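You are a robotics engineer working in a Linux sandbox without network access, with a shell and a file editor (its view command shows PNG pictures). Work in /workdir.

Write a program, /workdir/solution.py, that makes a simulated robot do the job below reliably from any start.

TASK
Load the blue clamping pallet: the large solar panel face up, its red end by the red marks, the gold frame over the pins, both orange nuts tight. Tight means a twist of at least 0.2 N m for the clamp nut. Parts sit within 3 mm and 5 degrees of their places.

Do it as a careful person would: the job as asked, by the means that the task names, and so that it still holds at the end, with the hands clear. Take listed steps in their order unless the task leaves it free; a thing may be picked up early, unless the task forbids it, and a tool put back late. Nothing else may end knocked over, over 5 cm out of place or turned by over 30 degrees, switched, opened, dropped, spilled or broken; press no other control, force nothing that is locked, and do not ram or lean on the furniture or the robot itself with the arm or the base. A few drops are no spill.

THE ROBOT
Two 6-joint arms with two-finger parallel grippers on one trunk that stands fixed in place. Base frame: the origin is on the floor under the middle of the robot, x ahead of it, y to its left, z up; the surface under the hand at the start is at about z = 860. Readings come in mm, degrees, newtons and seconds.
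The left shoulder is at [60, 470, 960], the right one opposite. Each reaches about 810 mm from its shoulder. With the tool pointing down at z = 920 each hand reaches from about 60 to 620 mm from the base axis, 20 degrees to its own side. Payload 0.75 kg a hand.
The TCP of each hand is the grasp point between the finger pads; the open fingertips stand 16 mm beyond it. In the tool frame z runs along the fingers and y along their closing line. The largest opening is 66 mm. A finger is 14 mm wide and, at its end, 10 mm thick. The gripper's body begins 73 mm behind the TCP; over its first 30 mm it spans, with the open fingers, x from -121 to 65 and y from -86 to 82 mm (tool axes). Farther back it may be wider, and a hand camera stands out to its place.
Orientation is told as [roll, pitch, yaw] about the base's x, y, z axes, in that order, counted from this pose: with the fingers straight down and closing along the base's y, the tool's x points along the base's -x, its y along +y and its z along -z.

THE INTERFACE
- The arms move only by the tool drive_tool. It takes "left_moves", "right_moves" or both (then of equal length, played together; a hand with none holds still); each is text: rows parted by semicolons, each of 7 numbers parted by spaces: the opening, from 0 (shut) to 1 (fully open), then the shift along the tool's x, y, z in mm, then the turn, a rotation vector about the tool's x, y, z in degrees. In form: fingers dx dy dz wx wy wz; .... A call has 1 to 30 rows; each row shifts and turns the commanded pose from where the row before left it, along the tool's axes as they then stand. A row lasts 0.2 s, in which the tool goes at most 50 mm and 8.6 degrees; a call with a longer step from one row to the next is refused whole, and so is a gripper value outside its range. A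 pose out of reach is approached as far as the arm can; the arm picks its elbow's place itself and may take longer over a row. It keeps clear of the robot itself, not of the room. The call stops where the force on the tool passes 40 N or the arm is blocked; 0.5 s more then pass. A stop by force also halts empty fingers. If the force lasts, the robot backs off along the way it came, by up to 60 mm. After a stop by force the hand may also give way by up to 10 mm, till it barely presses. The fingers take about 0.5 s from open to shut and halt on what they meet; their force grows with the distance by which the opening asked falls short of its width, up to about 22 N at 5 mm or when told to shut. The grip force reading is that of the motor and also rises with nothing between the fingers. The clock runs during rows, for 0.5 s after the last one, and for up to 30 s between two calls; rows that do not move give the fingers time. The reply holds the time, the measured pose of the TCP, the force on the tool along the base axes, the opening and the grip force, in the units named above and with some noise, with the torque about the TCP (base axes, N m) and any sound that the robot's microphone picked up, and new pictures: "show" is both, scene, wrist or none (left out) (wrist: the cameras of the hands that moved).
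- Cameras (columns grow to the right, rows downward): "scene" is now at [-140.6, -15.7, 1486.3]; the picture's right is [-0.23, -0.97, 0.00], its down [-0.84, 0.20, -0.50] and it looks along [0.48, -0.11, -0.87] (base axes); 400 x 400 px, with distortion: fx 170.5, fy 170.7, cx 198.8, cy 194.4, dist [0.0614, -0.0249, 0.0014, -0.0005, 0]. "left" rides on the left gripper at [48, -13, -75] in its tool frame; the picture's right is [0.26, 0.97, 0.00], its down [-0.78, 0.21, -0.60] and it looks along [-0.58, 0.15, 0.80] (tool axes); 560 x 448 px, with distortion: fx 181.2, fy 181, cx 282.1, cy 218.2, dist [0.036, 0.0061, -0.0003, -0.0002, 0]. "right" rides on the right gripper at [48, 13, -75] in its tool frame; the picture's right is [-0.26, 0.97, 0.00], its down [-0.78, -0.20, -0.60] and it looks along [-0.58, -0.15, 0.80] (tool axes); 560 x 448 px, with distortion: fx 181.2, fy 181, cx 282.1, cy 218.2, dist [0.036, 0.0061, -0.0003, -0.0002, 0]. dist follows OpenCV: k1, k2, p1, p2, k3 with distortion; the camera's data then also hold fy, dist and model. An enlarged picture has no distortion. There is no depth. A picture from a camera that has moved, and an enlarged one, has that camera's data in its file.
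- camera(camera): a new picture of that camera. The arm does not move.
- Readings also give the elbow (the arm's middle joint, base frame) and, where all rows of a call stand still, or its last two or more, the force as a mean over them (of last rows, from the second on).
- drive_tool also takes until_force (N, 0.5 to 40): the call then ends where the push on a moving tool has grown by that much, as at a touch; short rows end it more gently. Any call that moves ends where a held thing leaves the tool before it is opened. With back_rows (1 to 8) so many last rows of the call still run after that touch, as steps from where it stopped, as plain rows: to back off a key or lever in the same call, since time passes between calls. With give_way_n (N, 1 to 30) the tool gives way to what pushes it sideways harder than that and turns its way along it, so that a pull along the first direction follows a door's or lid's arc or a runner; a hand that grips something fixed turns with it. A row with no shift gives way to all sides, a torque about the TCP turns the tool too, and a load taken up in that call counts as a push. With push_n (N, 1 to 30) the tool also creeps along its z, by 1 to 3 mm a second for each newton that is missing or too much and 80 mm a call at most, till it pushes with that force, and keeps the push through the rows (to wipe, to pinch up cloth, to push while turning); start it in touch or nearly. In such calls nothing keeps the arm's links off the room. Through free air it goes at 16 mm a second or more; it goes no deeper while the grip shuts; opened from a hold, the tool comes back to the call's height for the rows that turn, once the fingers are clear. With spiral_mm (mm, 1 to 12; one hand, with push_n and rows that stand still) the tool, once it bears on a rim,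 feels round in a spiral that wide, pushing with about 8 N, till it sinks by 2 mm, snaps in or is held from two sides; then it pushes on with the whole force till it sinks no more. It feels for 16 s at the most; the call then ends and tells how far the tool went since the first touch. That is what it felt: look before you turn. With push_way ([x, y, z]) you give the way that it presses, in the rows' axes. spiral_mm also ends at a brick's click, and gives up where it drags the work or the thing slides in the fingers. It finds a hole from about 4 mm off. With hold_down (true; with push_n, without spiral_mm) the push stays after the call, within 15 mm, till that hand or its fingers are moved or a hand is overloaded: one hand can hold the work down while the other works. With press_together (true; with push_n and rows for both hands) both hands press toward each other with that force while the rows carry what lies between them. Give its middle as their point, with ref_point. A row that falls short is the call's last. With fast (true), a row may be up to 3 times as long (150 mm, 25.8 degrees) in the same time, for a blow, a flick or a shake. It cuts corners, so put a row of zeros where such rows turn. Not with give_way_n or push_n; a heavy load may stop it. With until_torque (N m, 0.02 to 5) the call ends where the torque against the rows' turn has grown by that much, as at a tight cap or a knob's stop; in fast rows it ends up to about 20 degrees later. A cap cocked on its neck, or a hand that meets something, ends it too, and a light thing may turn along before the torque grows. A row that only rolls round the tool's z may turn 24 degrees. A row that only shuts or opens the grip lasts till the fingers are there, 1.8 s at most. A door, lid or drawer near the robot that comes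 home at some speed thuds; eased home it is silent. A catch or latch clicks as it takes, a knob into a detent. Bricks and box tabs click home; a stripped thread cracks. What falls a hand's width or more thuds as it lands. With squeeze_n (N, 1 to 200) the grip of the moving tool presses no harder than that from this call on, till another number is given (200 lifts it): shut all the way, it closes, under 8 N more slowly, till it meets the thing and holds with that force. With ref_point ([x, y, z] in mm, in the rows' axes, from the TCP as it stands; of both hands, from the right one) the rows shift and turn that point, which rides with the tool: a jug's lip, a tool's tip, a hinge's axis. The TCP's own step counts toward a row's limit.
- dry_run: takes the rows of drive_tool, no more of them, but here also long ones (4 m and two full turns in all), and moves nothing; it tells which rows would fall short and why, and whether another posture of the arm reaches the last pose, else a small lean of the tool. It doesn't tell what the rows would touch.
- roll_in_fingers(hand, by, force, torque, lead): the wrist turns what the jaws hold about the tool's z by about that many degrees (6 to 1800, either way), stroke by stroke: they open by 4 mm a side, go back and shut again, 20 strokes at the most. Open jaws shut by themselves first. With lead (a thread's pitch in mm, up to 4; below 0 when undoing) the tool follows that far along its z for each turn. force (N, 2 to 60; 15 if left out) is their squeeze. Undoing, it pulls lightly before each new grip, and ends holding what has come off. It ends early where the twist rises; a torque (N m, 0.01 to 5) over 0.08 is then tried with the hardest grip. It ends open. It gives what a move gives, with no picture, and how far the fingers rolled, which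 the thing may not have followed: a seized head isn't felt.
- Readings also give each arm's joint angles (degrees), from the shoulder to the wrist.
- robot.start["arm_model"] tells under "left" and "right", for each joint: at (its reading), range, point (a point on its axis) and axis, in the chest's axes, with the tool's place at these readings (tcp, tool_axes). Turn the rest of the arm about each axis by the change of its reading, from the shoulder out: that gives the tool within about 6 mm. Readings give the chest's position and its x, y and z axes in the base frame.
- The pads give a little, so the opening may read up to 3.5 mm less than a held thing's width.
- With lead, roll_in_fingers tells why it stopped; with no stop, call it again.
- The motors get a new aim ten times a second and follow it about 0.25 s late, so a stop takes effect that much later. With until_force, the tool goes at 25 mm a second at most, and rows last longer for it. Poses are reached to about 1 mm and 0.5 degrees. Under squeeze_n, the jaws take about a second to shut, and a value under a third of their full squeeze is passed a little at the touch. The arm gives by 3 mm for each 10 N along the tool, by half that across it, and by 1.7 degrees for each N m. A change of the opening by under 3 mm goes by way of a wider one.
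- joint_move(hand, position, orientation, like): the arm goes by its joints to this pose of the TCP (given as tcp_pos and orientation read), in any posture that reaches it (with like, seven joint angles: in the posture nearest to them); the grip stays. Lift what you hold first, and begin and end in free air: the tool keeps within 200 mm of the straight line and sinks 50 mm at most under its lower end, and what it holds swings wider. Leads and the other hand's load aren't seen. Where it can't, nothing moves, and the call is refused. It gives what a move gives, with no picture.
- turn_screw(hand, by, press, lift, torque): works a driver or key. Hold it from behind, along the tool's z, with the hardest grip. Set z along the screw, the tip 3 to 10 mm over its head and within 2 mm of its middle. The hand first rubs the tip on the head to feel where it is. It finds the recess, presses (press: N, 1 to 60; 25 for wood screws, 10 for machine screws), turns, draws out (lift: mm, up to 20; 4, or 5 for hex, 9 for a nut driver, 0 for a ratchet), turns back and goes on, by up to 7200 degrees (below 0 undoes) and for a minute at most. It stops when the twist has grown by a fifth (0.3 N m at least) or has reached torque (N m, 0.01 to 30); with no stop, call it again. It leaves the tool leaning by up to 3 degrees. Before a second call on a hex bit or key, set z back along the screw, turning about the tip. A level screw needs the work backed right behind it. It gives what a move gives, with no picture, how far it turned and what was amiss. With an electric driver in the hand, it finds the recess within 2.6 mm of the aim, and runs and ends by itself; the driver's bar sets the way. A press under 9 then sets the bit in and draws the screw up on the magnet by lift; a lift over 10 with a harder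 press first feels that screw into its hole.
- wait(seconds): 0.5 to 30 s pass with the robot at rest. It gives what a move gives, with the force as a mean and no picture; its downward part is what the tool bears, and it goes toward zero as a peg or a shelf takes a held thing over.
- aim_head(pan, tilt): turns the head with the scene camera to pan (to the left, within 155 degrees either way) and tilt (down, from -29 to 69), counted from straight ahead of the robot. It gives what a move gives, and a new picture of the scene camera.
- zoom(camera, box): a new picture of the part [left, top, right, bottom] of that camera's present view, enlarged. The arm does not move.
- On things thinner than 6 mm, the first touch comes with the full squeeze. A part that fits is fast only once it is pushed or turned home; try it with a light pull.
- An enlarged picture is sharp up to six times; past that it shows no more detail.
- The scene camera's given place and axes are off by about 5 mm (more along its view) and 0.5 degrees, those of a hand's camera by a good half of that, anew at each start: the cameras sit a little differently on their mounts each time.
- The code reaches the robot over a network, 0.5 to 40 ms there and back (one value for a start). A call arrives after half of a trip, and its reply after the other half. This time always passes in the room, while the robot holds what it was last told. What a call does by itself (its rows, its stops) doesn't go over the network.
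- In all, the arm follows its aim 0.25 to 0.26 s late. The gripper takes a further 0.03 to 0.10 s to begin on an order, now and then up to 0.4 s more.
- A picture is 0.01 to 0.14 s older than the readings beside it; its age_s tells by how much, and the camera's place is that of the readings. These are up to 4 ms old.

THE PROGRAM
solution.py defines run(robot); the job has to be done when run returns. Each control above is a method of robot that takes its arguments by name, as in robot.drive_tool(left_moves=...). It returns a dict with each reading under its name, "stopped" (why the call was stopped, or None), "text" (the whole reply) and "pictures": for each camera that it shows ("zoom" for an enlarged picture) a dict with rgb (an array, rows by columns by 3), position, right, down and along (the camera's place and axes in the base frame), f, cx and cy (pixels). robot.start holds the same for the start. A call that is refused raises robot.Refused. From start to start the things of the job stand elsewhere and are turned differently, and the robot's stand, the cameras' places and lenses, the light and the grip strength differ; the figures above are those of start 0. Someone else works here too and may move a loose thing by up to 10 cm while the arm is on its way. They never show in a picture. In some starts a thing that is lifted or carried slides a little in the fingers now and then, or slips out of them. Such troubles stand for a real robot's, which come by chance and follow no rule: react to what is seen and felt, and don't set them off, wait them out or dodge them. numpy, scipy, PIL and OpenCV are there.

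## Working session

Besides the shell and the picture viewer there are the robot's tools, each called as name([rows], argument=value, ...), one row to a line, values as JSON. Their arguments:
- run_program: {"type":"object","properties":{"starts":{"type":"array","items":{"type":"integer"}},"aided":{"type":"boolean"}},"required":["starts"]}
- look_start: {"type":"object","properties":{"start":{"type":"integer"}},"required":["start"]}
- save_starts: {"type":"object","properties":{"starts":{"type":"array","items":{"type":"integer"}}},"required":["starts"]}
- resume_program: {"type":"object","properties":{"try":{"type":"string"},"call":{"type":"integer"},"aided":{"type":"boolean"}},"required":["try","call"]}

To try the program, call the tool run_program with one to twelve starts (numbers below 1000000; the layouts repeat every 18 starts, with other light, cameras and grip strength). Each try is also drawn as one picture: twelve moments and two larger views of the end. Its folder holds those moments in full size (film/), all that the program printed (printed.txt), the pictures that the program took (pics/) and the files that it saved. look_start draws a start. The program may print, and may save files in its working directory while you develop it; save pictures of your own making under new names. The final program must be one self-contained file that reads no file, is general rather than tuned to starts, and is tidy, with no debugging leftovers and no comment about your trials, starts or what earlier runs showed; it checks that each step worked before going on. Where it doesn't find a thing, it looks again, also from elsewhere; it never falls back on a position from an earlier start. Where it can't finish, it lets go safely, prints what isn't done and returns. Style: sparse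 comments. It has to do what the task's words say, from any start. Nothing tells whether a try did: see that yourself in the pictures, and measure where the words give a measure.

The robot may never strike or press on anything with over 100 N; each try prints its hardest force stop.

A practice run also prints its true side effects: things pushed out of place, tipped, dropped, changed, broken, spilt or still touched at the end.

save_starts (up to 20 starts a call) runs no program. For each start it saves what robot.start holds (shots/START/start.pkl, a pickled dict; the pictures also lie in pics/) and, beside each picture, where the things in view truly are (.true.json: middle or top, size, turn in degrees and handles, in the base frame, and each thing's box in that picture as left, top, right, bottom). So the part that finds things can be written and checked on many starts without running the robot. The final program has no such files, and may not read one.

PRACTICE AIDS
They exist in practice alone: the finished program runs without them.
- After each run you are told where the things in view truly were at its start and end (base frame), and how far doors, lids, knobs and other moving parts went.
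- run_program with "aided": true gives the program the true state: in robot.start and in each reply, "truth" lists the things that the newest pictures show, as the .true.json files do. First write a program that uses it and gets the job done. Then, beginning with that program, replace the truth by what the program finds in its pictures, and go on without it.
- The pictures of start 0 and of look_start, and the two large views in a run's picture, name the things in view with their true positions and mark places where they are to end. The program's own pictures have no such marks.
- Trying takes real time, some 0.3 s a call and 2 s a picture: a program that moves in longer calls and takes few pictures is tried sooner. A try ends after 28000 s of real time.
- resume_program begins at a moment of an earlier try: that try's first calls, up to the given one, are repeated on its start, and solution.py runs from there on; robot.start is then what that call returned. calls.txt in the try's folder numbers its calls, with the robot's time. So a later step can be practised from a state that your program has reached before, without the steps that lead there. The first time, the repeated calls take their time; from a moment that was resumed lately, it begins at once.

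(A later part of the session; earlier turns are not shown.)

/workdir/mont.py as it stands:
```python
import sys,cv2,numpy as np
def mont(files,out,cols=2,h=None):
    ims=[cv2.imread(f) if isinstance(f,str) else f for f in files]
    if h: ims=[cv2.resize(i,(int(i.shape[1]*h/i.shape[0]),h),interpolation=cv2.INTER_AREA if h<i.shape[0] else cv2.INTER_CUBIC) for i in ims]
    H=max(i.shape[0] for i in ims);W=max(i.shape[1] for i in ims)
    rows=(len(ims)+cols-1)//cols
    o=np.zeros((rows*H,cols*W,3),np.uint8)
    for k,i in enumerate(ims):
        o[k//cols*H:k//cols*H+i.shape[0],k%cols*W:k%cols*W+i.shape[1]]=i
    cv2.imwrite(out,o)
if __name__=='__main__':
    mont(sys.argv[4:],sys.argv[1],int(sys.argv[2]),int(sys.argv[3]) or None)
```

```bash
cd /workdir; ls -la runs/049_start133 runs/049_start133/film; grep -n "" runs/049_start133/log.txt | sed -n '1,400p' | grep -n "#1[5-9][0-9] " | cut -c1-230 | head -50
```

```text
runs/049_start133:
total 212112
drwxr-xr-x   4 agent agent      4096 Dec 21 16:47 .
drwxr-xr-x 147 agent agent      4096 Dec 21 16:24 ..
-rw-r--r--   1 agent agent 168829100 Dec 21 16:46 calls.pkl
-rw-r--r--   1 agent agent      8060 Jan  1  1970 calls.txt
drwxr-xr-x   2 agent agent      4096 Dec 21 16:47 film
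-rw-r--r--   1 agent agent   1214085 Jan  1  1970 film.png
-rw-r--r--   1 agent agent    121256 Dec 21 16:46 log.txt
drwxr-xr-x   2 agent agent     20480 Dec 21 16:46 pics
-rw-r--r--   1 agent agent       269 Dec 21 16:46 printed.txt
-rw-r--r--   1 agent agent     83396 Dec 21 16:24 solution.py
-rw-r--r--   1 agent agent  46889572 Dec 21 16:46 views.pkl

runs/049_start133/film:
total 2480
drwxr-xr-x 2 agent agent   4096 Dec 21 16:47 .
drwxr-xr-x 4 agent agent   4096 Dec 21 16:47 ..
-rw-r--r-- 1 agent agent 203566 Jan  1  1970 00_0s.png
-rw-r--r-- 1 agent agent 198063 Jan  1  1970 01_95s.png
-rw-r--r-- 1 agent agent 217161 Jan  1  1970 02_267s.png
-rw-r--r-- 1 agent agent 197434 Jan  1  1970 03_399s.png
-rw-r--r-- 1 agent agent 212681 Jan  1  1970 04_467s.png
-rw-r--r-- 1 agent agent 217174 Jan  1  1970 05_529s.png
-rw-r--r-- 1 agent agent 197664 Jan  1  1970 06_595s.png
-rw-r--r-- 1 agent agent 217522 Jan  1  1970 07_625s.png
-rw-r--r-- 1 agent agent 212428 Jan  1  1970 08_654s.png
-rw-r--r-- 1 agent agent 197281 Jan  1  1970 09_683s.png
-rw-r--r-- 1 agent agent 213044 Jan  1  1970 10_721s.png
-rw-r--r-- 1 agent agent 213136 Jan  1  1970 11_744s.png
132:132:#153   down [ 0.68 -0.16  1.99  0.1   0.03 -0.02] [ 3.2 -3.8  5.4]
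133:133:#158   shut 55.3 [ 5.7 -4.4  3.6] [ 1.59 -1.54  2.62 -0.25 -0.18 -0.  ]
134:134:#159   seek frame [(0.84, array([396.71, 164.5 ,   0.27, -12.83]))]
135:135:#159   fit frame 40 308 0.95 [398.69 163.76  -0.26 -12.94  -0.1    0.12] [0.04 0.04 0.08 0.36 0.08 0.05]
136:136:#161   fit frame 41 303 0.93 [395.95 166.66  46.2  -12.92   0.34  -0.49] [0.04 0.04 0.08 0.35 0.08 0.05]
137:137:#161   held [-1.69 -0.03  0.63  0.2  -9.46  0.11]
138:138:#162 stopped left stopped in row 15 (left hand): the held thing left the tool; the commanded pose is now the measured one [320.92 -18.67 925.5 ] [  7.1 -12.7   3.5]
139:139:#162 TROUBLE the left arm was stopped: stopped in row 15 (left hand): the held thing left the tool; the commanded pose is now the measured one
140:140:#170   seek pallet [(0.45, array([312., -32.,   0., -75.])), (0.06, array([322., -78.,   0., 105.])), (0.0, array([302.,  14.,   0., -80.]))]
141:141:#170   fit pallet 41 424 0.81 [315.47 -30.21  -0.91 -76.73   0.25  -0.94] [0.31 0.66 0.94 0.47 0.3  0.24]
142:142:#170   seek frame [(0.03, array([338., -18.,   0., 105.])), (0.0, array([302., -38.,   0., 110.])), (0.0, array([226., 568.,   0.,  15.]))]
143:143:#170   seek frame [(-0.15, array([314.95,  51.66,   0.  , -85.  ])), (-0.15, array([286.95,  51.66,   0.  , 135.  ]))]
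144:144:#170   seek frame [(0.3, array([323.47, -18.21,  15.  , 105.  ])), (0.24, array([351.47, -12.21,  15.  , 105.  ])), (0.28, array([311.47, -18.21,  30.  , 105.  ])), (0.25, array([339.47, -12.21,  30.  , 105.  ]))]
145:145:#170   fit frame 41 171 0.35 [337.59 -10.72  29.3  109.16   2.65  -2.9 ] [3.61 6.75 9.   5.66 2.34 1.77]
146:146:#170   seek nut [(0.93, array([396. , 258. ,   0. , 177.5])), (0.92, array([334. , 266. ,   0. , 177.5])), (0.0, array([298. ,   0. ,   0. , 177.5]))]
147:147:#170   fit nut 41 144 1.0 [ 399.35  260.03   -0.08 -172.32    0.04    0.05] [0.99 0.45 1.   0.5  0.5  5.25]
148:148:#170   seek nut [(0.92, array([334. , 266. ,   0. , 177.5])), (0.0, array([298. ,   0. ,   0. , 177.5])), (0.0, array([260. , 550. ,   0. , 177.5]))]
149:149:#170   fit nut 41 144 1.0 [ 337.77  268.45   -0.04 -171.82    0.      0.03] [0.84 0.41 1.   0.5  0.5  2.28]
150:150:#170   seek board [(0.97, array([ 350., -214.,    0.,   90.])), (0.44, array([ 350., -164.,    0.,   90.])), (0.42, array([ 350., -264.,    0.,   90.]))]
151:151:#170   fit board 41 316 0.95 [ 349.62 -213.37    1.1    90.01   -2.07   -0.23] [0.59 0.69 0.97 0.23 0.45 0.34]
152:152:#174   seek pallet [(0.46, array([310., -32.,   0., -75.])), (0.07, array([320., -78.,   0., 105.])), (0.02, array([300.,  14.,   0., -80.]))]
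153:153:#174   fit pallet 41 493 0.8 [313.77 -29.76  -0.99 -76.7    0.27  -0.98] [0.3  0.68 0.94 0.48 0.31 0.24]
154:154:#174   seek frame [(0.03, array([336., -14.,   0., -75.])), (0.0, array([306., -32.,   0., 115.])), (0.0, array([296., 580.,   0., 175.]))]
155:155:#174   seek frame [(-0.14, array([312.95,  51.66,   0.  , 100.  ])), (-0.15, array([284.95,  51.66,   0.  , 135.  ]))]
156:156:#174   seek frame [(0.29, array([321.77, -17.76,  15.  , 105.  ])), (0.24, array([349.77, -11.76,  15.  , 105.  ])), (0.27, array([309.77, -17.76,  30.  , 105.  ])), (0.24, array([337.77, -11.76,  30.  , 105.  ]))]
157:157:#174   fit frame 41 193 0.36 [335.81 -10.38  29.59 109.22   2.62  -2.97] [3.06 6.14 8.12 5.65 2.32 1.81]
158:158:#174   seek nut [(0.92, array([394. , 258. ,   0. , 177.5])), (0.91, array([332. , 266. ,   0. , 177.5])), (0.0, array([222. , 558. ,   0. , 177.5]))]
159:159:#174   fit nut 41 144 1.0 [ 398.03  260.17   -0.07 -167.33    0.04    0.07] [0.98 0.38 1.   0.5  0.5  2.64]
160:160:#174   seek nut [(0.91, array([332. , 266. ,   0. , 177.5])), (0.0, array([222. , 558. ,   0. , 177.5])), (0.0, array([254. , 574. ,   0. , 177.5]))]
161:161:#174   fit nut 41 144 1.0 [ 336.13  268.52   -0.02 -174.76   -0.02    0.02] [0.84 0.47 1.   0.5  0.5  2.37]
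162:162:#174   seek board [(0.95, array([ 348., -214.,    0.,   90.])), (0.44, array([ 348., -164.,    0.,   90.])), (0.39, array([ 348., -264.,    0.,   90.]))]
163:163:#174   fit board 41 340 0.94 [ 347.73 -212.68    1.04   90.01   -1.98   -0.24] [0.56 0.72 0.97 0.23 0.45 0.35]
164:164:#178   seek pallet [(0.44, array([314., -32.,   0., -75.])), (0.05, array([324., -78.,   0., 105.])), (0.0, array([ 224.,  576.,    0., -145.]))]
165:165:#178   fit pallet 41 445 0.86 [317.57 -30.41  -1.18 -76.59   0.33  -1.15] [0.33 0.64 0.93 0.48 0.31 0.24]
166:166:#178   seek frame [(0.03, array([340., -16.,   0., 105.])), (0.0, array([312., -26.,   0., 110.])), (0.0, array([ 218.,  576.,    0., -160.]))]
167:167:#178   seek frame [(-0.14, array([316.95,  51.66,   0.  , -85.  ])), (-0.15, array([288.95,  51.66,   0.  , 135.  ]))]
168:168:#178   seek frame [(0.3, array([325.57, -18.41,  15.  , 105.  ])), (0.24, array([353.57, -12.41,  15.  , 105.  ])), (0.28, array([315.57, -18.41,  30.  , -75.  ])), (0.19, array([343.57, -12.41,  30.  , -75.  ]))]
169:169:#178   fit frame 41 157 0.33 [340.32 -11.39  28.74 -72.17   1.64  -1.39] [3.68 6.94 9.47 5.74 2.62 1.9 ]
170:170:#178   seek nut [(0.92, array([398. , 258. ,   0. , 177.5])), (0.9, array([336. , 268. ,   0. , 177.5])), (0.0, array([226. , 568. ,   0. , 177.5]))]
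171:171:#178   fit nut 41 288 1.0 [ 401.74  260.4    -0.02 -177.15    0.06    0.07] [0.87 0.39 1.   0.49 0.49 1.71]
172:172:#178   seek nut [(0.9, array([336. , 268. ,   0. , 177.5])), (0.0, array([226. , 568. ,   0. , 177.5])), (0.0, array([276. , -12. ,   0. , 177.5]))]
173:173:#178   fit nut 41 144 1.0 [339.56 268.88  -0.08 161.95   0.05  -0.01] [0.66 0.65 1.   0.5  0.5  3.  ]
174:174:#178   seek board [(0.95, array([ 352., -214.,    0.,   90.])), (0.44, array([ 352., -164.,    0.,   90.])), (0.4, array([ 352., -264.,    0.,   90.]))]
175:175:#178   fit board 41 288 0.94 [ 351.52 -213.54    1.07   90.05   -2.     -0.22] [0.61 0.69 0.97 0.27 0.45 0.35]
176:176:#178 TROUBLE the frame cannot be found
177:177:#182   seek pallet [(0.45, array([312., -32.,   0., -75.])), (0.06, array([322., -78.,   0., 105.])), (0.01, array([302.,  14.,   0., -80.]))]
178:178:#182   fit pallet 41 448 0.84 [315.54 -30.19  -0.95 -76.75   0.24  -0.94] [0.31 0.65 0.94 0.48 0.3  0.24]
179:179:#182   seek frame [(0.03, array([338., -18.,   0., -75.])), (0.0, array([306., -32.,   0., -70.])), (0.0, array([214., 576.,   0., 175.]))]
180:180:#182   seek frame [(-0.14, array([314.95,  51.66,   0.  ,  90.  ])), (-0.15, array([286.95,  51.66,   0.  , -45.  ]))]
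181:181:#182   seek frame [(0.3, array([323.54, -18.19,  15.  , 105.  ])), (0.24, array([351.54, -12.19,  15.  , 105.  ])), (0.28, array([311.54, -18.19,  30.  , 105.  ])), (0.25, array([339.54, -12.19,  30.  , 105.  ]))]
```

```bash
cd /workdir; cat src/a_geom.py src/b_vision.py
```

```text
"""Load the clamping pallet: solar panel, clamp frame, two nuts."""
import contextlib
import copy
import functools
import itertools

import cv2
import numpy as np
from scipy.spatial.transform import Rotation

TABLE = 860.0
TIP = 16.0
OPENING = 66.0
SIDE = {"left": 1, "right": -1}
DOWN = np.diag([-1.0, 1.0, -1.0])


class Trouble(Exception):
    pass


class Misfit(Trouble):
    """A closer look showed that the plan does not fit; nothing has been touched."""


# ---------------------------------------------------------------- geometry

def turn(vec):
    return Rotation.from_rotvec(vec, degrees=True).as_matrix()


def rotvec(R):
    return Rotation.from_matrix(R[:3, :3]).as_rotvec(degrees=True)


def pose(p=(0, 0, 0), R=None):
    T = np.eye(4)
    T[:3, 3] = p
    if R is not None:
        T[:3, :3] = R
    return T


def flat(x, y, z, yaw=0.0):
    return pose((x, y, z), turn((0, 0, yaw)))


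def flats(places):
    """Poses on the table from an array of (x, y, yaw)."""
    T = np.tile(flat(0, 0, TABLE), places.shape[:-1] + (1, 1))
    cos, sin = np.cos(np.radians(places[..., 2])), np.sin(np.radians(places[..., 2]))
    T[..., 0, 0], T[..., 0, 1], T[..., 1, 0], T[..., 1, 1], T[..., :2, 3] = cos, -sin, sin, cos, places[..., :2]
    return T


def place_of(T):
    return np.r_[T[:2, 3], yaw_of(T)]


def twist(v):
    return pose(v[:3], turn(v[3:]))


def untwist(T):
    return np.r_[T[:3, 3], rotvec(T)]


def inv(T):
    return pose(-T[:3, :3].T @ T[:3, 3], T[:3, :3].T)


def carry(T, points):
    return np.asarray(points, float) @ T[:3, :3].T + T[:3, 3]


def carry_all(poses, points):
    return points @ np.swapaxes(poses[..., :3, :3], -1, -2) + poses[..., None, :3, 3]


def shifted(T, by):
    return pose(T[:3, 3] + by, T[:3, :3])


def yaw_of(T):
    return np.degrees(np.arctan2(T[1, 0], T[0, 0]))


def tilt_of(T):
    return np.degrees(np.arccos(np.clip(T[2, 2], -1, 1)))


def wrap(angle):
    return (angle + 180) % 360 - 180


def excess(value, limit):
    return np.maximum(value - limit, 0)


def unit(v):
    return v / np.maximum(np.linalg.norm(v, axis=-1, keepdims=True), 1e-9)


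def corners(box):
    return np.array(list(itertools.product(box[0:2], box[2:4], box[4:6])), float)


# ---------------------------------------------------------------- shapes of the parts

BLUE, CELLS, RED, GOLD, ORANGE, COPPER, DARK, GREY, OTHER, UNSURE = range(10)
# For each colour, a mix of red, green, blue and redness that rises where that colour begins.
TONES = np.array([(-1, 0, 1, 0), (-1, 0, 1, 0), (1, -1, 0, 0), (0.5, 0.5, -1, 0), (0, 0, 0, 200), (0, 1, -1, 0), *[(-0.3, -0.4, -0.3, 0)] * 2])


class Shape:
    """Coloured boxes (x0, x1, y0, y1, z0, z1, colour), with z = 0 at the part's underside."""

    def __init__(self, boxes, colours):
        self.boxes = np.array(boxes, float)
        self.colours = colours
        self.solids = [corners(b) for b in self.boxes]
        self.corners = np.vstack(self.solids)
        points, ways = [], []
        for box in self.boxes[self.boxes[:, 6] != UNSURE]:
            c = corners(box)
            for a, b in itertools.combinations(c, 2):
                length = np.linalg.norm(b - a)
                if np.count_nonzero(b - a) == 1 and length > 4:
                    steps = np.linspace(1.2, length - 1.2, int(length / 1.5))
                    points += [a + (b - a) * s / length for s in steps]
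                    ways += [(b - a) / length] * len(steps)
        self.points, self.ways = np.array(points), np.array(ways)

    def face_along(self, eye, rays):
        """The colour that each ray meets first; plus a half on a side wall."""
        rays = np.where(np.abs(rays) < 1e-9, 1e-9, rays)[:, None]
        eye = np.atleast_2d(eye)[:, None]
        a, b = (self.boxes[:, 0:6:2] - eye) / rays, (self.boxes[:, 1:6:2] - eye) / rays
        slabs = np.minimum(a, b)
        enter = np.where(slabs.max(2) > np.maximum(a, b).min(2), np.inf, slabs.max(2))
        first = enter.argmin(1)
        wall = slabs[np.arange(len(first)), first].argmax(1) < 2
        return np.where(np.isfinite(enter.min(1)), self.boxes[first, 6] + 0.5 * wall, OTHER)

    def outline(self, eye):
        """Edge points of the top faces seen from the eye, each with its direction into a known colour, and that colour."""
        rays = self.points - eye
        across = unit(np.cross(unit(rays), self.ways))
        seen = [self.face_along(eye, rays + across * s) for s in (-1.0, -0.004, 0.004, 1.0)]
        keep = (seen[0] == seen[1]) & (seen[2] == seen[3]) & (seen[1] != seen[2])
        colour = np.where((seen[1] == GOLD) | (seen[2] == GOLD), GOLD, np.minimum(seen[1], seen[2]))
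        keep &= (np.maximum(seen[1], seen[2]) < UNSURE) & np.isin(colour, self.colours)
        inward = np.where((seen[1] == colour)[:, None], -across, across)
        return self.points[keep], self.ways[keep], inward[keep], colour[keep].astype(int)

    def plan(self, points):
        eyes = np.c_[points, np.full(len(points), 100.0)]
        return self.face_along(eyes, np.tile([0, 0, -1.0], (len(points), 1))).astype(int)


class Disc:
    """An upright knurled cylinder with a bore."""

    colours = (ORANGE,)

    def __init__(self, radius, foot, height):
        self.radius, self.foot, self.height = radius, foot, height
        self.boxes = np.array([(-radius, radius, -radius, radius, 0, height, ORANGE)])
        a = np.radians(np.arange(0, 360, 2.5))
        self.ring = np.c_[np.cos(a), np.sin(a), 0 * a]
        self.corners = np.vstack([self.ring[::9] * radius + (0, 0, z) for z in (0, height)])
        self.solids = [self.corners]

    def outline(self, eye):
        near = self.ring @ eye > self.radius
        points = self.ring * self.radius + np.outer(np.where(near, self.foot, self.height), (0, 0, 1))
        ways = np.cross((0, 0, 1), self.ring)
        across = unit(np.cross(points - eye, ways))
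        inward = across * np.sign((across * ((0, 0, self.height / 2) - points)).sum(1))[:, None]
        return points, ways, inward, np.full(len(points), ORANGE)

    def plan(self, points):
        return np.where(np.linalg.norm(points, axis=1) < self.radius + 1, ORANGE, OTHER)


def mirrored(box, x=True, y=True):
    return [(*sorted((box[0] * i, box[1] * i)), *sorted((box[2] * j, box[3] * j)), *box[4:])
            for i in ((1, -1) if x else (1,)) for j in ((1, -1) if y else (1,))]


STUD_X, STUD_TOP, PAD_TOP, FRAME_TOP = 61.4, 36.0, 18.0, 29.0
KEY = (48.2, 18.0)
PALLET_BOXES = (
    [(-77.85, 77.85, -42.3, 42.3, 0, 10, BLUE), (-33.95, 33.95, -16.95, 16.95, 10, 18, OTHER), (44.5, 52, 14, 22, 10, 28, UNSURE)]
    + mirrored((-52.4, -29.9, 30.95, 40.8, 10, 10.1, RED), x=False)
    + mirrored((40.9, 44.1, -29, 29, 10, 19, OTHER), y=False) + mirrored((26.1, 44.1, 25.9, 29, 10, 19, OTHER))
    + mirrored((40.4, 44.6, -29.5, 29.5, 18, 21, UNSURE), y=False) + mirrored((25.6, 44.6, 25.4, 29.5, 18, 21, UNSURE))
    + mirrored((53, 70, -8.5, 8.5, 10, 21, UNSURE), y=False) + mirrored((57.5, 65.5, -4, 4, 20, 37, UNSURE), y=False))
NUT_COVER = mirrored((48, 75, -13.5, 13.5, 29, 48, UNSURE), y=False)
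FRAME_BOXES = mirrored((39.67, 73.85, -27.8, 27.8, 0, 8, GOLD), y=False) + mirrored((-39.67, 39.67, 20.17, 27.8, 0, 8, GOLD), x=False)
SEATED_FRAME = [(*box[:4], 21, 29, GOLD) for box in FRAME_BOXES] + [(-40, 40, -25, 25, 18, 21, OTHER)]
PALLET = Shape(PALLET_BOXES, (BLUE, RED))
PALLET_WITH_FRAME = Shape(PALLET_BOXES + SEATED_FRAME + NUT_COVER, (GOLD, BLUE, RED))
FRAME = Shape(FRAME_BOXES, (GOLD,))
PANEL = Shape([(-39.9, 39.9, -24.9, 24.9, 0, 3, OTHER), (-31.2, 31.2, -22.15, 22.15, 3, 3.01, CELLS), (-39.9, -32.3, -24.9, 24.9, 3, 3.01, RED)]
              + mirrored((33.75, 38.65, -9.1, 9.1, 3, 3.02, COPPER), y=False), (CELLS, RED, COPPER))
RIBS = mirrored((-70, 70, 22, 28, 4, 14, UNSURE), x=False)
BOARD = Shape([(-74.8, 74.8, -49.8, 49.8, 0, 4, GREY)], (GREY,))
NUT = Disc(12.75, 4.0, 14.0)

# One finger, from its tip: along the tool's x, outward from its inner face, along the tool's z.
FINGER_TIP = np.array([(8.3, 0, 0), (-1.9, 0, 0), (8.3, 1.4, 0), (-10.9, 2.5, -30), (14.4, 2.5, -30), (14.4, 14.5, -30)])
FINGER_HULLS = [np.vstack([FINGER_TIP, [(-17, 4, -47), (18, 4, -44), (18, 20, -44), (-17, 20, -47)]]),
                np.array([(x, y, z) for y in (3, 23) for x, z in ((18, -41), (25, -45), (29, -52), (26, -64), (-22, -64), (-17, -45))]),
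                corners((-22, 24, 3, 24, -80, -62))]


def pallet_with_panel(x, y):
    return Shape([*PALLET_BOXES, *(PANEL.boxes + (x, x, y, y, PAD_TOP, PAD_TOP, 0))], (BLUE, CELLS, RED))


# ---------------------------------------------------------------- pictures

def camera_pose(pic):
    axes = np.c_[pic["right"], pic["down"], pic["along"]]
    return pose(pic["position"], Rotation.from_matrix(axes).as_matrix())


class View:
    """A picture with its colour masks; `at` is the camera's pose in the frame that things are sought in."""

    def __init__(self, pic, at):
        self.pic, self.at = pic, at
        self.rgb = pic["rgb"].astype(np.float32)
        few = self.rgb[::4, ::4].reshape(-1, 3)
        grey = few[(few.max(1) < 1.45 * few.min(1)) & (few.max(1) < 245) & (few.min(1) > 50)]
        if len(grey) > 200:
            self.rgb /= np.median(grey / grey.mean(1, keepdims=True), 0)
        r, g, b = np.log(cv2.GaussianBlur(self.rgb, (0, 0), 0.7) + 12).transpose(2, 0, 1)
        u, v = r - g, g - b
        light = self.rgb.max(2) / np.percentile(few.max(1), 90)
        slot = np.ones((int(np.clip(7 * pic["f"] / abs(at[2, 3] - TABLE), 1, 25)) | 1,) * 2, np.uint8)
        drab = np.uint8((light > 0.08) & (light < 0.6) & (np.abs(u) < 0.17) & (np.abs(v) < 0.17))
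        self.masks = {BLUE: (u + v < -0.42) & (v < -0.1), CELLS: (u + v < -0.16) & (v < -0.1) & (u > 1.05 * v),
                      RED: (u > 0.4) & (v < 0.3 * u), GOLD: (u < 0.36) & (v > 0.3) & (u < 0.6 * v), ORANGE: (u > 0.3) & (v > 0.38 * u),
                      COPPER: (u < 0.45) & (u + v > 0.28) & (v > 0.16), DARK: light < 0.4,
                      GREY: cv2.morphologyEx(drab, cv2.MORPH_OPEN, slot)}
        self.layers = np.dstack([self.rgb, np.clip(u, 0.1, 0.5)])
        self.hidden = np.zeros(light.shape, np.uint8)

    def project(self, points):
        return project(self.pic, carry(inv(self.at), points))

    def without(self, solids):
        """The same view with these convex solids masked."""
        view = copy.copy(self)
        view.hidden = self.hidden.copy()
        for points in solids:
            hull = cv2.convexHull(np.round(np.clip(self.project(points), -5000, 5000)).astype(np.int32))
            cv2.fillConvexPoly(view.hidden, hull, 1)
            cv2.polylines(view.hidden, [hull], True, 1, 2 * int(1.5 + self.pic["f"] / 200))
        return view

    def without_colour(self, colour):
        view = copy.copy(self)
        solid = cv2.morphologyEx(np.uint8(self.masks[colour]), cv2.MORPH_OPEN, np.ones((3, 3)))
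        view.hidden = self.hidden | cv2.dilate(solid, np.ones((5, 5)))
        return view

    def sample(self, image, uv, outside=0.0):
        uv = uv.astype(np.float32)
        return cv2.remap(np.asarray(image, np.float32), uv[..., 0], uv[..., 1], cv2.INTER_LINEAR,
                         borderMode=cv2.BORDER_CONSTANT, borderValue=outside)

    def colour_at(self, points):
        uv = self.project(points)[None]
        seen = self.sample(self.hidden, uv, 1.0)[0] == 0
        return self.sample(self.rgb, uv)[0][seen]

    def edges(self, uv, inward, colours, reach):
        """How far along `inward` the colour begins, to a fraction of a pixel; nan where no edge shows."""
        steps = np.arange(-reach - 3, reach + 3.1, 0.5)
        line = uv[:, None] + inward[:, None] * steps[:, None]
        tone = np.einsum("nkc,nc->nk", self.sample(self.layers, line), TONES[colours])
        tone[self.sample(self.hidden, line, 1.0) > 0] = np.nan
        rise = np.nan_to_num(tone[:, 9:-3] - tone[:, 3:-9] + 0 * (tone[:, 12:] + tone[:, :-12]))
        least = np.zeros(len(uv))
        for colour in set(colours):
            own = colours == colour
            shows = self.sample(self.masks[colour], line[own]) > 0.5
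            rise[own] *= shows[:, 10:-2] & ~(shows[:, :-12] & (colour == ORANGE))
            least[own] = max(15.0, 0.4 * np.percentile(rise[own].max(1), 70))
        peak = (rise * (1 - 0.4 * np.abs(steps[6:-6]) / reach)).argmax(1)
        rows = np.arange(len(uv))[:, None]
        near = peak[:, None] + np.arange(1, 11)
        slope = np.nan_to_num(tone[rows, near + 1] - tone[rows, near])
        slope = np.maximum(slope - 0.25 * slope.max(1, keepdims=True), 0)
        offset = (slope * (steps[near] + 0.25)).sum(1) / (slope.sum(1) + 1e-9)
        return np.where(rise[rows[:, 0], peak] > least, offset, np.nan)


def project(pic, points):
    xy = points[..., :2] / np.maximum(points[..., 2:], 1.0)
    if pic.get("dist") is not None:
        r2 = np.minimum((xy ** 2).sum(-1, keepdims=True), 4.0)
        xy = xy * (1 + pic["dist"][0] * r2 + pic["dist"][1] * r2 ** 2)
    return xy * (pic["f"], pic.get("fy", pic["f"])) + (pic["cx"], pic["cy"])


def match_edges(view, shape, T, reach):
    points, ways, inward, colours = shape.outline(carry(inv(T), view.at[:3, 3]))
    uv = view.project(carry(T, points))
    normal = unit(view.project(carry(T, points + 0.2 * ways)) - uv)[:, ::-1] * (1, -1)
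    normal *= np.sign(((view.project(carry(T, points + 0.2 * inward)) - uv) * normal).sum(1))[:, None]
    seen = view.sample(view.hidden, uv[:, None] + normal[:, None] * [[-3], [3]], 1.0).max(1) == 0
    if not seen.any():
        return points[seen], uv[seen], normal[seen], np.zeros(0)
    points, uv, normal = points[seen], uv[seen], normal[seen]
    offset = view.edges(uv, normal, colours[seen], reach)
    return points, uv + normal * offset[:, None], normal, offset


class Fit:
    """The pose of a shape whose outline lies best on the pictures' edges."""

    def __init__(self, views, shape, guess, doubt=(15, 15, 15, 6, 6, 8), reaches=(20, 12, 6, 3, 3)):
        T, stiffness = guess, np.diag(1 / np.square(doubt, dtype=float))
        self.T, self.count, self.share, self.spread = guess, 0, 0.0, np.array(doubt, float)
        for reach in reaches:
            matches = [(view, *match_edges(view, shape, T, reach)[:3]) for view in views]

            def misses(at):
                return np.concatenate([((v.project(carry(at, p)) - uv) * n).sum(1) for v, p, uv, n in matches])

            if np.isfinite(misses(T)).sum() < 12:
                return
            for width in (1.0, 0.6, 0.35, 0.25):
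                miss = misses(T)
                found = np.isfinite(miss)
                slope = np.stack([(misses(T @ twist(0.01 * e)) - miss)[found] / 0.01 for e in np.eye(6)], 1)
                weight = 1 / (1 + (miss[found] / max(0.6, reach * width * 0.6)) ** 2) ** 2 / max(2.0, reach ** 2 / 4)
                normal = slope.T @ (slope * weight[:, None]) + stiffness
                pull = slope.T @ (weight * miss[found]) + stiffness @ untwist(inv(guess) @ T)
                T = T @ twist(-np.linalg.solve(normal, pull))
        good = np.abs(np.nan_to_num(misses(T), nan=99.0)) < max(1.2, views[0].pic["f"] / 250)
        self.T, self.count, self.share = T, int(good.sum()), float(good.mean())
        self.spread = np.sqrt(np.diag(np.linalg.inv(normal)))


def search(views, shape, area, level, yaws=range(0, 360, 5), count=1, cell=2.0):
    """Best places (score, pose) of a shape lying at `level` within area (x0, x1, y0, y1), by its colours."""
    half = int((np.linalg.norm(shape.corners[:, :2], axis=1).max() + 10) / cell)
    xs, ys = (np.arange(area[k] - half * cell, area[k + 1] + half * cell + 1, cell) for k in (0, 2))
    grid = np.stack(np.meshgrid(*[np.arange(-half, half + 1) * cell] * 2, indexing="ij"), -1)
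    plan = shape.plan(grid.reshape(-1, 2)).reshape(grid.shape[:2])
    best = np.full((len(xs) - 2 * half, len(ys) - 2 * half), -9.0)
    best_yaw = np.zeros_like(best)
    layers = []
    for colour, weight in zip(shape.colours, np.array([1.0, 0.4, 0.15]) / sum([1.0, 0.4, 0.15][:len(shape.colours)])):
        top = level + shape.boxes[shape.boxes[:, 6] == colour, 5].max()
        uvs = [view.project(np.stack(np.meshgrid(xs, ys, [top], indexing="ij"), -1)[:, :, 0]) for view in views]
        clear = [1 - view.sample(view.hidden, uv, 1.0) for view, uv in zip(views, uvs)]
        has = sum(c * view.sample(view.masks[colour], uv) for c, view, uv in zip(clear, views, uvs)) / np.maximum(sum(clear), 1)
        body = (plan == colour).astype(np.float32)
        alike = (plan == UNSURE) | (np.maximum(plan, colour) <= CELLS)
        rim = cv2.dilate(body, np.ones((9, 9))) * (1 - cv2.dilate(body, np.ones((3, 3)))) * ~alike
        body, rim = body * weight / body.sum(), rim * weight / min(body.sum(), 1.4 * rim.sum())
        layers += [(has, 1.3 * body - rim), (np.minimum(sum(clear), 1), -0.3 * body)]
    for yaw in yaws:
        spin = cv2.getRotationMatrix2D((half, half), float(yaw), 1.0)
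        score = sum(cv2.matchTemplate(np.float32(image), cv2.warpAffine(np.float32(kernel), spin, kernel.shape), cv2.TM_CCORR)
                    for image, kernel in layers)
        best_yaw[score > best] = yaw
        best = np.maximum(best, score)
    places = []
    for _ in range(count):
        i, j = np.unravel_index(best.argmax(), best.shape)
        places.append((best[i, j], flat(xs[i + half], ys[j + half], level, best_yaw[i, j])))
        gap = int(max(shape.corners[:, 1].max(), 20) / cell)
        best[max(0, i - gap):i + gap + 1, max(0, j - gap):j + gap + 1] = -9
    return places


def finger_points(points, side, width):
    return (points + (0, width / 2, TIP - 0.8)) * (1, side, 1)


class FingerTips:
    """The outlines of both fingertips as the hand's own camera sees them, in the tool frame."""

    def __init__(self, width):
        rows = []
        for side in (1, -1):
            c = finger_points(FINGER_TIP, side, width)
            for a, b, first, last, n in ((0, 1, 0.15, 0.85, 24), (1, 3, 0.05, 0.8, 30), (2, 5, 0.05, 0.8, 30)):
                rows += [(c[a] + (c[b] - c[a]) * s, unit(c[b] - c[a]), c.mean(0)) for s in np.linspace(first, last, n)]
        self.points, self.ways, self.middles = np.array(rows).transpose(1, 0, 2)

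    def outline(self, eye):
        across = unit(np.cross(self.points - eye, self.ways))
        inward = across * np.sign((across * (self.middles - self.points)).sum(1))[:, None]
        return self.points, self.ways, inward, np.full(len(inward), DARK)


def nominal_mount(hand):
    along = unit(np.array([-0.5772, 0.1535 * SIDE[hand], 0.802]))
    right = unit(np.cross(along, (0, 0, 1)))
    return pose((48, -12.75 * SIDE[hand], -75), np.c_[right, np.cross(along, right), along])
```

```bash
cd /workdir; cat sh2.py dv.py rf.py; ls runs/049_start133/pics | sed -n '1,200p' | tr '\n' ' ' | cut -c1-2500
```

```text
# sh2.py run:idx ... : stored views with their fits
exec(open('/workdir/dv.py').read())
ims=[]
for a in sys.argv[1:]:
    run,k=a.split(':');v=oneview(run,int(k))
    im=up(draw(v,[(eval(n),T,h) for n,T,h in v.d['fits']]));cv2.putText(im,a,(5,20),0,.7,(0,0,255),2);ims.append(im)
mont(ims,'/workdir/tmp/a.png',min(3,len(ims)) if len(ims)!=4 else 2)
import pickle,json,sys,time,glob
for _f in ['a_geom','b_vision','c_arm','dev_note']+sorted(f.split('/')[-1][:-3] for f in glob.glob('/workdir/src/d_*.py')):
    exec(compile(open(f'/workdir/src/{_f}.py').read(),_f,'exec'))
from mont import mont
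def draw(view,items,scale=1):
    im=np.clip(view.rgb[...,::-1],0,255).astype(np.uint8).copy()
    im[view.hidden>0]=(im[view.hidden>0]*.8+np.array([40,0,40])).astype(np.uint8)
    if scale!=1: im=cv2.resize(im,None,fx=scale,fy=scale,interpolation=cv2.INTER_CUBIC)
    for shape,T,*hid in items:
        v=copy.copy(view)
        if hid: v.hidden=hid[0]
        p,uv,n,off=match_edges(v,shape,T,3)
        for q,o in zip(view.project(carry(T,p)),off):
            cv2.circle(im,tuple(int(round(v)) for v in (q+.5)*scale-.5),1,(0,255,0) if abs(o)<1.2 else (0,255,255) if np.isfinite(o) else (0,0,255),-1)
    return im
def rundir(run):
    g=glob.glob(f'/workdir/runs/{run}') or sorted(glob.glob(f'/workdir/runs/{run}*'));return g[0]
def views(run):
    out=[]
    for d in pickle.load(open(rundir(run)+'/views.pkl','rb')):
        v=View(d['pic'],d['at']);v.hidden=d['hidden'];v.d=d;out.append(v)
    return out
def calls(run): return pickle.load(open(rundir(run)+'/calls.pkl','rb'))
def up(im): return im[::-1,::-1].copy()
def oneview(run,k):
    d=pickle.load(open(rundir(run)+'/views.pkl','rb'))[k];v=View(d['pic'],d['at']);v.hidden=d['hidden'];v.d=d;return v
# rf.py NAME run:idx ... : refit stored views and draw them
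exec(open('dv.py').read())
def note(*a): pass
b=Bench(None);P={'PANEL':b.panel,'FRAME':b.frame,'NUT':b.nuts[0]};ims=[];cache={}
for a in sys.argv[2:]:
    run,k=a.split(':');v=oneview(run,int(k))
    n,T,h=[f for f in v.d['fits'] if f[0]==sys.argv[1]][-1];v.hidden=h;sh=eval(n)
    f=Fit([v],sh,T,P.get(n,b.pallet).doubt);print(a,f.count,round(f.share,2),untwist(inv(T)@f.T).round(1))
    im=up(draw(v,[(sh,f.T,h)]));cv2.putText(im,a,(5,20),0,.7,(0,0,255),2);ims.append(im)
mont(ims,'/workdir/tmp/a.png',3)
000_left.json 000_left.png 000_right.json 000_right.png 000_scene.json 000_scene.png 004_zoom.json 004_zoom.png 007_zoom.json 007_zoom.png 008_scene.json 008_scene.png 009_zoom.json 009_zoom.png 010_zoom.json 010_zoom.png 011_zoom.json 011_zoom.png 014_zoom.json 014_zoom.png 015_zoom.json 015_zoom.png 017_zoom.json 017_zoom.png 018_zoom.json 018_zoom.png 021_zoom.json 021_zoom.png 022_zoom.json 022_zoom.png 023_zoom.json 023_zoom.png 026_zoom.json 026_zoom.png 034_zoom.json 034_zoom.png 040_scene.json 040_scene.png 041_zoom.json 041_zoom.png 042_zoom.json 042_zoom.png 043_zoom.json 043_zoom.png 046_zoom.json 046_zoom.png 047_zoom.json 047_zoom.png 049_zoom.json 049_zoom.png 050_zoom.json 050_zoom.png 052_zoom.json 052_zoom.png 055_zoom.json 055_zoom.png 061_zoom.json 061_zoom.png 067_zoom.json 067_zoom.png 074_zoom.json 074_zoom.png 082_scene.json 082_scene.png 083_zoom.json 083_zoom.png 084_zoom.json 084_zoom.png 085_zoom.json 085_zoom.png 088_zoom.json 088_zoom.png 089_zoom.json 089_zoom.png 091_zoom.json 091_zoom.png 092_zoom.json 092_zoom.png 093_zoom.json 093_zoom.png 096_zoom.json 096_zoom.png 105_zoom.json 105_zoom.png 111_zoom.json 111_zoom.png 118_zoom.json 118_zoom.png 120_zoom.json 120_zoom.png 123_zoom.json 123_zoom.png 128_zoom.json 128_zoom.png 131_zoom.json 131_zoom.png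 139_zoom.json 139_zoom.png 144_zoom.json 144_zoom.png 148_zoom.json 148_zoom.png 149_zoom.json 149_zoom.png 151_zoom.json 151_zoom.png 152_zoom.json 152_zoom.png 155_zoom.json 155_zoom.png 164_zoom.json 164_zoom.png 172_zoom.json 172_zoom.png 183_zoom.json 183_zoom.png 185_zoom.json 185_zoom.png 192_scene.json 192_scene.png 193_zoom.json 193_zoom.png 194_zoom.json 194_zoom.png 195_zoom.json 195_zoom.png 196_scene.json 196_scene.png 197_zoom.json 197_zoom.png 198_zoom.json 198_zoom.png 199_zoom.json 199_zoom.png 200_scene.json 200_scene.png 201_zoom.json 201_zoom.png 202_zoom.json 202_zoom.png 203_zoom.json 203_zoom.png 204_scene.json 204_scene.png 205_zoom.json 205_zoom.png 206_zoom.json 206_zoom.png 207_zoom.json 207_zoom.png 208_scene.json 208_scene.png 209_zoom.json 209_zoom.png 210_zoom.json 210_zoom.png 211_zoom.json 211_zoom.png 212_scene.json 212_scene.png 213_zoom.json 213_zoom.png 214_zoom.json 214_zoom.png 215_zoom.json 215_zoom.png 216_scene.json 216_scene.png 217_zoom.json 217_zoom.png 218_zoom.json 218_zoom.png 219_zoom.json 219_zoom.png 220_scene.json 220_scene.png 221_zoom.json 221_zoom.png 222_zoom.json 222_zoom.png 223_zoom.json 223_zoom.png 224_scene.json 22
```

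```bash
cd /workdir; cat src/c_arm.py
```

```text
# ---------------------------------------------------------------- the arms

UPPER_ARM, FOREARM, HAND = np.hypot(60, 300), 300.0, 200.0
FLANGE = np.array([[0, 0, 1.0], [0, 1, 0], [-1, 0, 0]])
EASY_STRETCH, FULL_STRETCH = 578.0, 597.0
CLEAR, CLEAR_OF_CONTROLS = TABLE + 56, TABLE + 98


def shoulder(hand):
    return np.array([60.0, 470 * SIDE[hand], 960])


def forward(hand, q):
    upper = turn((0, 0, q[0])) @ turn((0, q[1], 0))
    fore = upper @ turn((0, q[2], 0))
    last = fore @ Rotation.from_euler("XYX", q[3:], degrees=True).as_matrix()
    return pose(shoulder(hand) + upper @ (60, 0, 300) + fore @ (FOREARM, 0, 0) + last @ (HAND, 0, 0), last @ FLANGE)


def wrist_place(hand, T):
    return T[..., :3, 3] - HAND * T[..., :3, 2] - shoulder(hand)


def arm_slopes(wrist):
    """How steeply the upper arm and the forearm rise, in radians."""
    d = np.minimum(np.linalg.norm(wrist, axis=-1), UPPER_ARM + FOREARM - 3)
    rise = np.arctan2(wrist[..., 2], np.linalg.norm(wrist[..., :2], axis=-1))
    return (rise + np.arccos((UPPER_ARM ** 2 + d ** 2 - FOREARM ** 2) / (2 * UPPER_ARM * d)),
            rise - np.arccos((FOREARM ** 2 + d ** 2 - UPPER_ARM ** 2) / (2 * FOREARM * d)))


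def joints_for(hand, T):
    x, y, _ = wrist_place(hand, T)
    upper, fore = arm_slopes(wrist_place(hand, T))
    swing, lift, pitch = np.degrees([np.arctan2(y, x), np.arctan2(300, 60) - upper, -fore])
    wrist = (turn((0, 0, swing)) @ turn((0, pitch, 0))).T @ T[:3, :3] @ FLANGE.T
    return np.r_[swing, lift, pitch - lift, Rotation.from_matrix(wrist).as_euler("XYX", degrees=True)]


def heading(hand, T):
    """The tool's yaw as (direction of the arm, twist of the wrist against it)."""
    wrist = wrist_place(hand, T)
    swing = np.degrees(np.arctan2(wrist[..., 1], wrist[..., 0]))
    yaw = np.degrees(np.arctan2(-T[..., 1, 0] - T[..., 0, 1], T[..., 1, 1] - T[..., 0, 0]))
    return swing, wrap(yaw - swing)


def overreach(hand, T):
    """How far tool poses lie beyond the arm's easy range; below zero within it. The wrist must stay bent."""
    wrist, along = wrist_place(hand, T), T[..., :3, 2]
    out, stretch = unit(wrist[..., :2]), np.linalg.norm(wrist, axis=-1)
    forward_lean, side_lean = (out * along[..., :2]).sum(-1), out[..., 0] * along[..., 1] - out[..., 1] * along[..., 0]
    slope = arm_slopes(wrist)[1]
    bend = forward_lean * np.sin(slope) - along[..., 2] * np.cos(slope) + 0.8 * np.abs(side_lean)
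    return np.max([stretch - EASY_STRETCH, 2 * (np.abs(heading(hand, T)[1]) - 160), -200 * (forward_lean + 0.42), 200 * (0.3 - bend)], 0)


def within_reach(hand, T):
    wrist = wrist_place(hand, T)
    over = excess(np.linalg.norm(wrist[:2]), np.sqrt(FULL_STRETCH ** 2 - wrist[2] ** 2))
    return shifted(T, np.r_[-over * unit(wrist[:2]), 0])


def softness(hand, q):
    """How far each joint's command must lead it: against gravity, and either way against friction."""
    reach = np.linalg.norm(carry(forward(hand, q), (0, 0, -30))[:2] - shoulder(hand)[:2])
    return np.array([0, -0.003 * reach, -0.3, 0, 0, 0]), np.array([0.12, 0.0018 * reach, 0.35, 0.12, 0.2, 0.12])


def upright(x, y, z, yaw):
    return pose((x, y, z), turn((0, 0, yaw)) @ DOWN)


def raised(T, by):
    return shifted(T, (0, 0, by))


class Arm:
    """One arm. `at` is where the tool really is; `aim` is the commanded pose, in the motors' own reckoning."""

    def __init__(self, robot, hand):
        self.robot, self.hand = robot, hand
        self.offsets = np.zeros(6)
        self.doubt = np.diag(np.square([0.3, 1.0, 1.0, 2.0, 2.0, 3.0]))
        self.mount = nominal_mount(hand)
        self.opening = 1.0
        self.held = self.held_at = None
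        self.parked = False
        self.controls = np.inf
        self.trim = np.zeros(6)
        self.idle_torques = [0.05] * 3
        self.reset(robot.start[hand + "_tcp_pos"], 0)

    def reset(self, position, yaw):
        """Go by the joints to an upright pose in the usual posture; the commanded pose is then known."""
        like = self.robot.start[self.hand + "_joint angles"]
        self.read(self.robot.joint_move(hand=self.hand, position=list(position), orientation=[0, 0, yaw], like=like))
        self.aim = upright(*position, yaw)

    def read(self, reply):
        s = -SIDE[self.hand]
        self.joints = np.array(reply[self.hand + "_joint angles"])[[0, 1, 3, 4, 5, 6]] * (s, 1, 1, s, 1, s) - (0, 0, 90, 0, 0, 0)
        self.at = forward(self.hand, self.joints + self.offsets)
        self.width = reply[self.hand + "_width"]
        self.force = np.array(reply[self.hand + "_ft_force"])
        self.torque = reply[self.hand + "_wrist_torque"][2]
        self.reply = reply

    def sighting(self, T):
        """Where a thing that is now seen at T lies, as a function of the joint offsets."""
        joints, seen = self.joints, inv(self.at) @ T
        return lambda offsets: forward(self.hand, joints + offsets) @ seen

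    def correct(self, miss, noise):
        """Change the joint offsets so that miss(offsets) comes nearer to zero, unless it is too large to believe."""
        now = miss(self.offsets)
        slope = np.stack([(miss(self.offsets + 0.01 * e) - now) / 0.01 for e in np.eye(6)], 1)
        self.doubt += np.eye(6) * 0.03 ** 2
        trust = np.linalg.inv(slope @ self.doubt @ slope.T + np.diag(np.square(noise)))
        if now @ trust @ now < 60:
            gain = self.doubt @ slope.T @ trust
            self.offsets = self.offsets - gain @ now
            self.doubt = self.doubt - gain @ slope @ self.doubt
            self.read(self.reply)

    def level(self, T):
        """Correct the joint offsets by a thing seen at T that lies flat on the table."""
        lies = self.sighting(T)
        self.correct(lambda offsets: np.r_[lies(offsets)[2, 3] - TABLE, np.degrees(lies(offsets)[:2, 2])], (0.6, 0.4, 0.4))
        return lies(self.offsets)

    def send(self, aims, **options):
        """Command these poses one after the other."""
        self.parked = False
        for k in range(0, len(aims), 30):
            rows = []
            for aim in aims[k:k + 30]:
                rows.append(" ".join("%.3f" % v for v in (self.opening, *untwist(inv(self.aim) @ aim))))
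                self.aim = aim
            self.read(self.robot.drive_tool(**{self.hand + "_moves": ";".join(rows)}, **options))
            if self.reply["stopped"]:
                note("stopped", self.hand, self.reply["stopped"], self.at[:3, 3], self.force)  # dev
                self.aim = forward(self.hand, self.joints)
                raise Trouble("the %s arm was stopped: %s" % (self.hand, self.reply["stopped"]))
            if np.linalg.norm(forward(self.hand, self.joints)[:3, 3] - self.aim[:3, 3]) > 65:
                raise Trouble("the %s arm does not follow" % self.hand)

    def go(self, aims, step=40):
        self.send([aim for start, end in zip([self.aim, *aims], aims) for aim in self.way(start, end, step, 8.4)])

    def way(self, start, end, step, angle):
        spin = sum(heading(self.hand, end)) - sum(heading(self.hand, start))
        lean = rotvec((turn((0, 0, spin)) @ start[:3, :3]).T @ end[:3, :3])
        shift = end[:3, 3] - start[:3, 3]
        n = int(max(np.linalg.norm(shift) / step, (abs(spin) + np.linalg.norm(lean)) / angle)) + 1
        return [within_reach(self.hand, pose(start[:3, 3] + shift * t, turn((0, 0, spin * t)) @ start[:3, :3] @ turn(lean * t)))
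                for t in np.arange(1, n + 1) / n]

    def joints_at(self, T):
        return joints_for(self.hand, within_reach(self.hand, T)) - self.offsets

    def aim_for(self, q, motion):
        """The command that brings the joints to q when they get there by this motion."""
        sag, play = softness(self.hand, q)
        return forward(self.hand, q + sag + self.trim + play * np.clip(wrap(motion) / 0.15, -1, 1))

    def move(self, *stops, step=25):
        path = [T for start, end in zip([self.at, *stops], stops) for T in self.way(start, end, step, min(7.0, step / 2))]
        joints = np.array([self.joints, *map(self.joints_at, path)])
        self.trim = np.zeros(6)
        self.go([self.aim_for(q, motion) for q, motion in zip(joints[1:], np.diff(joints, axis=0))])

    def above(self, T, level=None):
        """The pose, raised till the fingers and what they hold are over this level, or clear of all that stands there."""
        points = corners((-7, 7, -43, 43, TIP, TIP))
        if self.held:
            points = np.vstack([points, carry(self.held_at, self.held.shape.corners)])
        points = carry(T, points)
        level = level or (CLEAR_OF_CONTROLS if points[:, 0].max() > self.controls else CLEAR)
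        return raised(T, excess(level, points[:, 2].min()))

    def rise(self):
        self.move(self.above(self.at), step=12)

    def hover(self, T):
        self.move(self.above(self.at), self.above(T), step=15 if self.held else 25)

    def nudge(self, target, free=False):
        """A short move that also makes up for what the last one fell short; in free air that is a lasting error."""
        sag, play = softness(self.hand, self.joints)
        aimed = joints_for(self.hand, self.aim)
        lead = wrap(aimed - self.joints) - sag
        self.trim = np.clip(self.trim, lead - play, lead + play)
        if free:
            self.aim, self.trim = forward(self.hand, aimed - self.trim), np.zeros(6)
        q = self.joints_at(target)
        self.go([self.aim_for(q, q - self.joints)], 10)

    def settle(self, target, within):
        """Come to rest this near a target close by."""
        for _ in range(8):
            if (np.abs(self.lack(target)[:3]) < within).all():
                break
            self.nudge(target)
        self.nudge(self.at)

    def lack(self, target):
        return np.r_[target[:3, 3] - self.at[:3, 3], rotvec(target[:3, :3] @ self.at[:3, :3].T)]

    def lower(self, target, above=0.0, feel=0.0):
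        """Come down in steps to `above` the target, keeping over it. Tells whether something was touched,
        which is expected only in the last `feel` mm."""
        friction, centring = 4.0, 0 if feel else 4
        for _ in range(45):
            lack = self.lack(target)
            height, aside = -lack[2] - above, np.linalg.norm(lack[:2])
            note("   low", lack, self.force, self.trim) if LOUD else 0  # dev
            if self.force[2] > friction + (4.5 if height < feel else 12):
                return True
            drop = float(np.clip(height / 3, 1.3, 9)) * (0.4 if aside > 1 + height / 5 else 1)
            if height < 0.6:
                if aside < 2.5 or not centring:
                    return False
                drop, centring = 0.0, centring - 1
            before = self.at[2, 3]
            self.nudge(raised(target, above + height - drop), (height > feel or not feel) and self.force[2] < friction + 2)
            if before - self.at[2, 3] > 0.7 * drop:
                friction = np.clip(self.force[2], friction, friction + 1)
        return True

    def bear(self, depth=0.0):
        """Let the tool float where it is, or bear down by a command so many mm deeper."""
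        self.trim = np.zeros(6)
        self.go([raised(self.aim_for(self.joints, np.zeros(6)), -depth)], 10)

    def roll(self, by, sink=0.0):
        n = int(abs(by) / 21) + 1
        self.send([self.aim @ flat(0, 0, sink * k / n, by * k / n) for k in range(1, n + 1)])

    def fingers(self, width):
        self.opening = float(np.clip(width / OPENING, 0, 1))
        self.go([self.aim] * 3)

    def holds(self, part):
        return -4.5 < self.width - part.width < 2.5

    def park(self):
        if not self.parked:
            self.opening, position, yaw = 1.0, (300, 440 * SIDE[self.hand], 1080), -20 * SIDE[self.hand]
            try:
                self.move(raised(self.at, excess(TABLE + 110, self.at[2, 3])), upright(*position, yaw))
            except Trouble:
                self.reset(position, yaw)
            self.parked = True

    def view(self, points=None):
        """The hand camera's picture with the fingers masked; with points, enlarged round them."""
        if points is None:
            pic = self.robot.camera(camera=self.hand)["pictures"][self.hand]
        else:
            whole = self.robot.start["pictures"][self.hand]
            box = box_round(whole, project(whole, carry(inv(self.at @ self.mount), points)), 3.5)
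            pic = self.robot.zoom(camera=self.hand, box=box)["pictures"]["zoom"]
        fingers = [carry(self.at, finger_points(hull, side, self.width)) for side in (1, -1) for hull in FINGER_HULLS]
        view = View(pic, self.at @ self.mount).without(fingers)
        VIEWS.append(dict(pic=pic, at=view.at, tool=self.at, hidden=view.hidden, w=self.width, h=self.hand, fits=[]))  # dev
        return view

    def find_camera(self):
        """Where the camera sits on the hand, from its picture of the open fingertips. Tells how well they showed."""
        pic = self.robot.zoom(camera=self.hand, box=[170, 120, 390, 295])["pictures"]["zoom"]
        view, tips = View(pic, nominal_mount(self.hand)), FingerTips(self.width)
        fit = max((Fit([view], tips, pose((x, y, 0)), (4, 4, 4, 0.2, 0.2, 0.2), (25, 12, 6, 3, 3))
                   for x in (-8, -4, 0, 4, 8) for y in (-5, 0, 5)), key=lambda f: f.count)
        note("camera", self.hand, (inv(fit.T) @ view.at)[:3, 3], fit.share)  # dev
        return fit.share, inv(fit.T) @ view.at


def box_round(pic, uv, most):
    size = np.array(pic["rgb"].shape[1::-1])
    low, high = np.clip(uv.min(0), 0, size), np.clip(uv.max(0), 0, size)
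    span = size * np.clip(((high - low + 12) / size).max(), 1 / most, 1)
    corner = np.clip((low + high - span) / 2, 0, size - span)
    return [int(round(v)) for v in (*corner, *(corner + span))]
```

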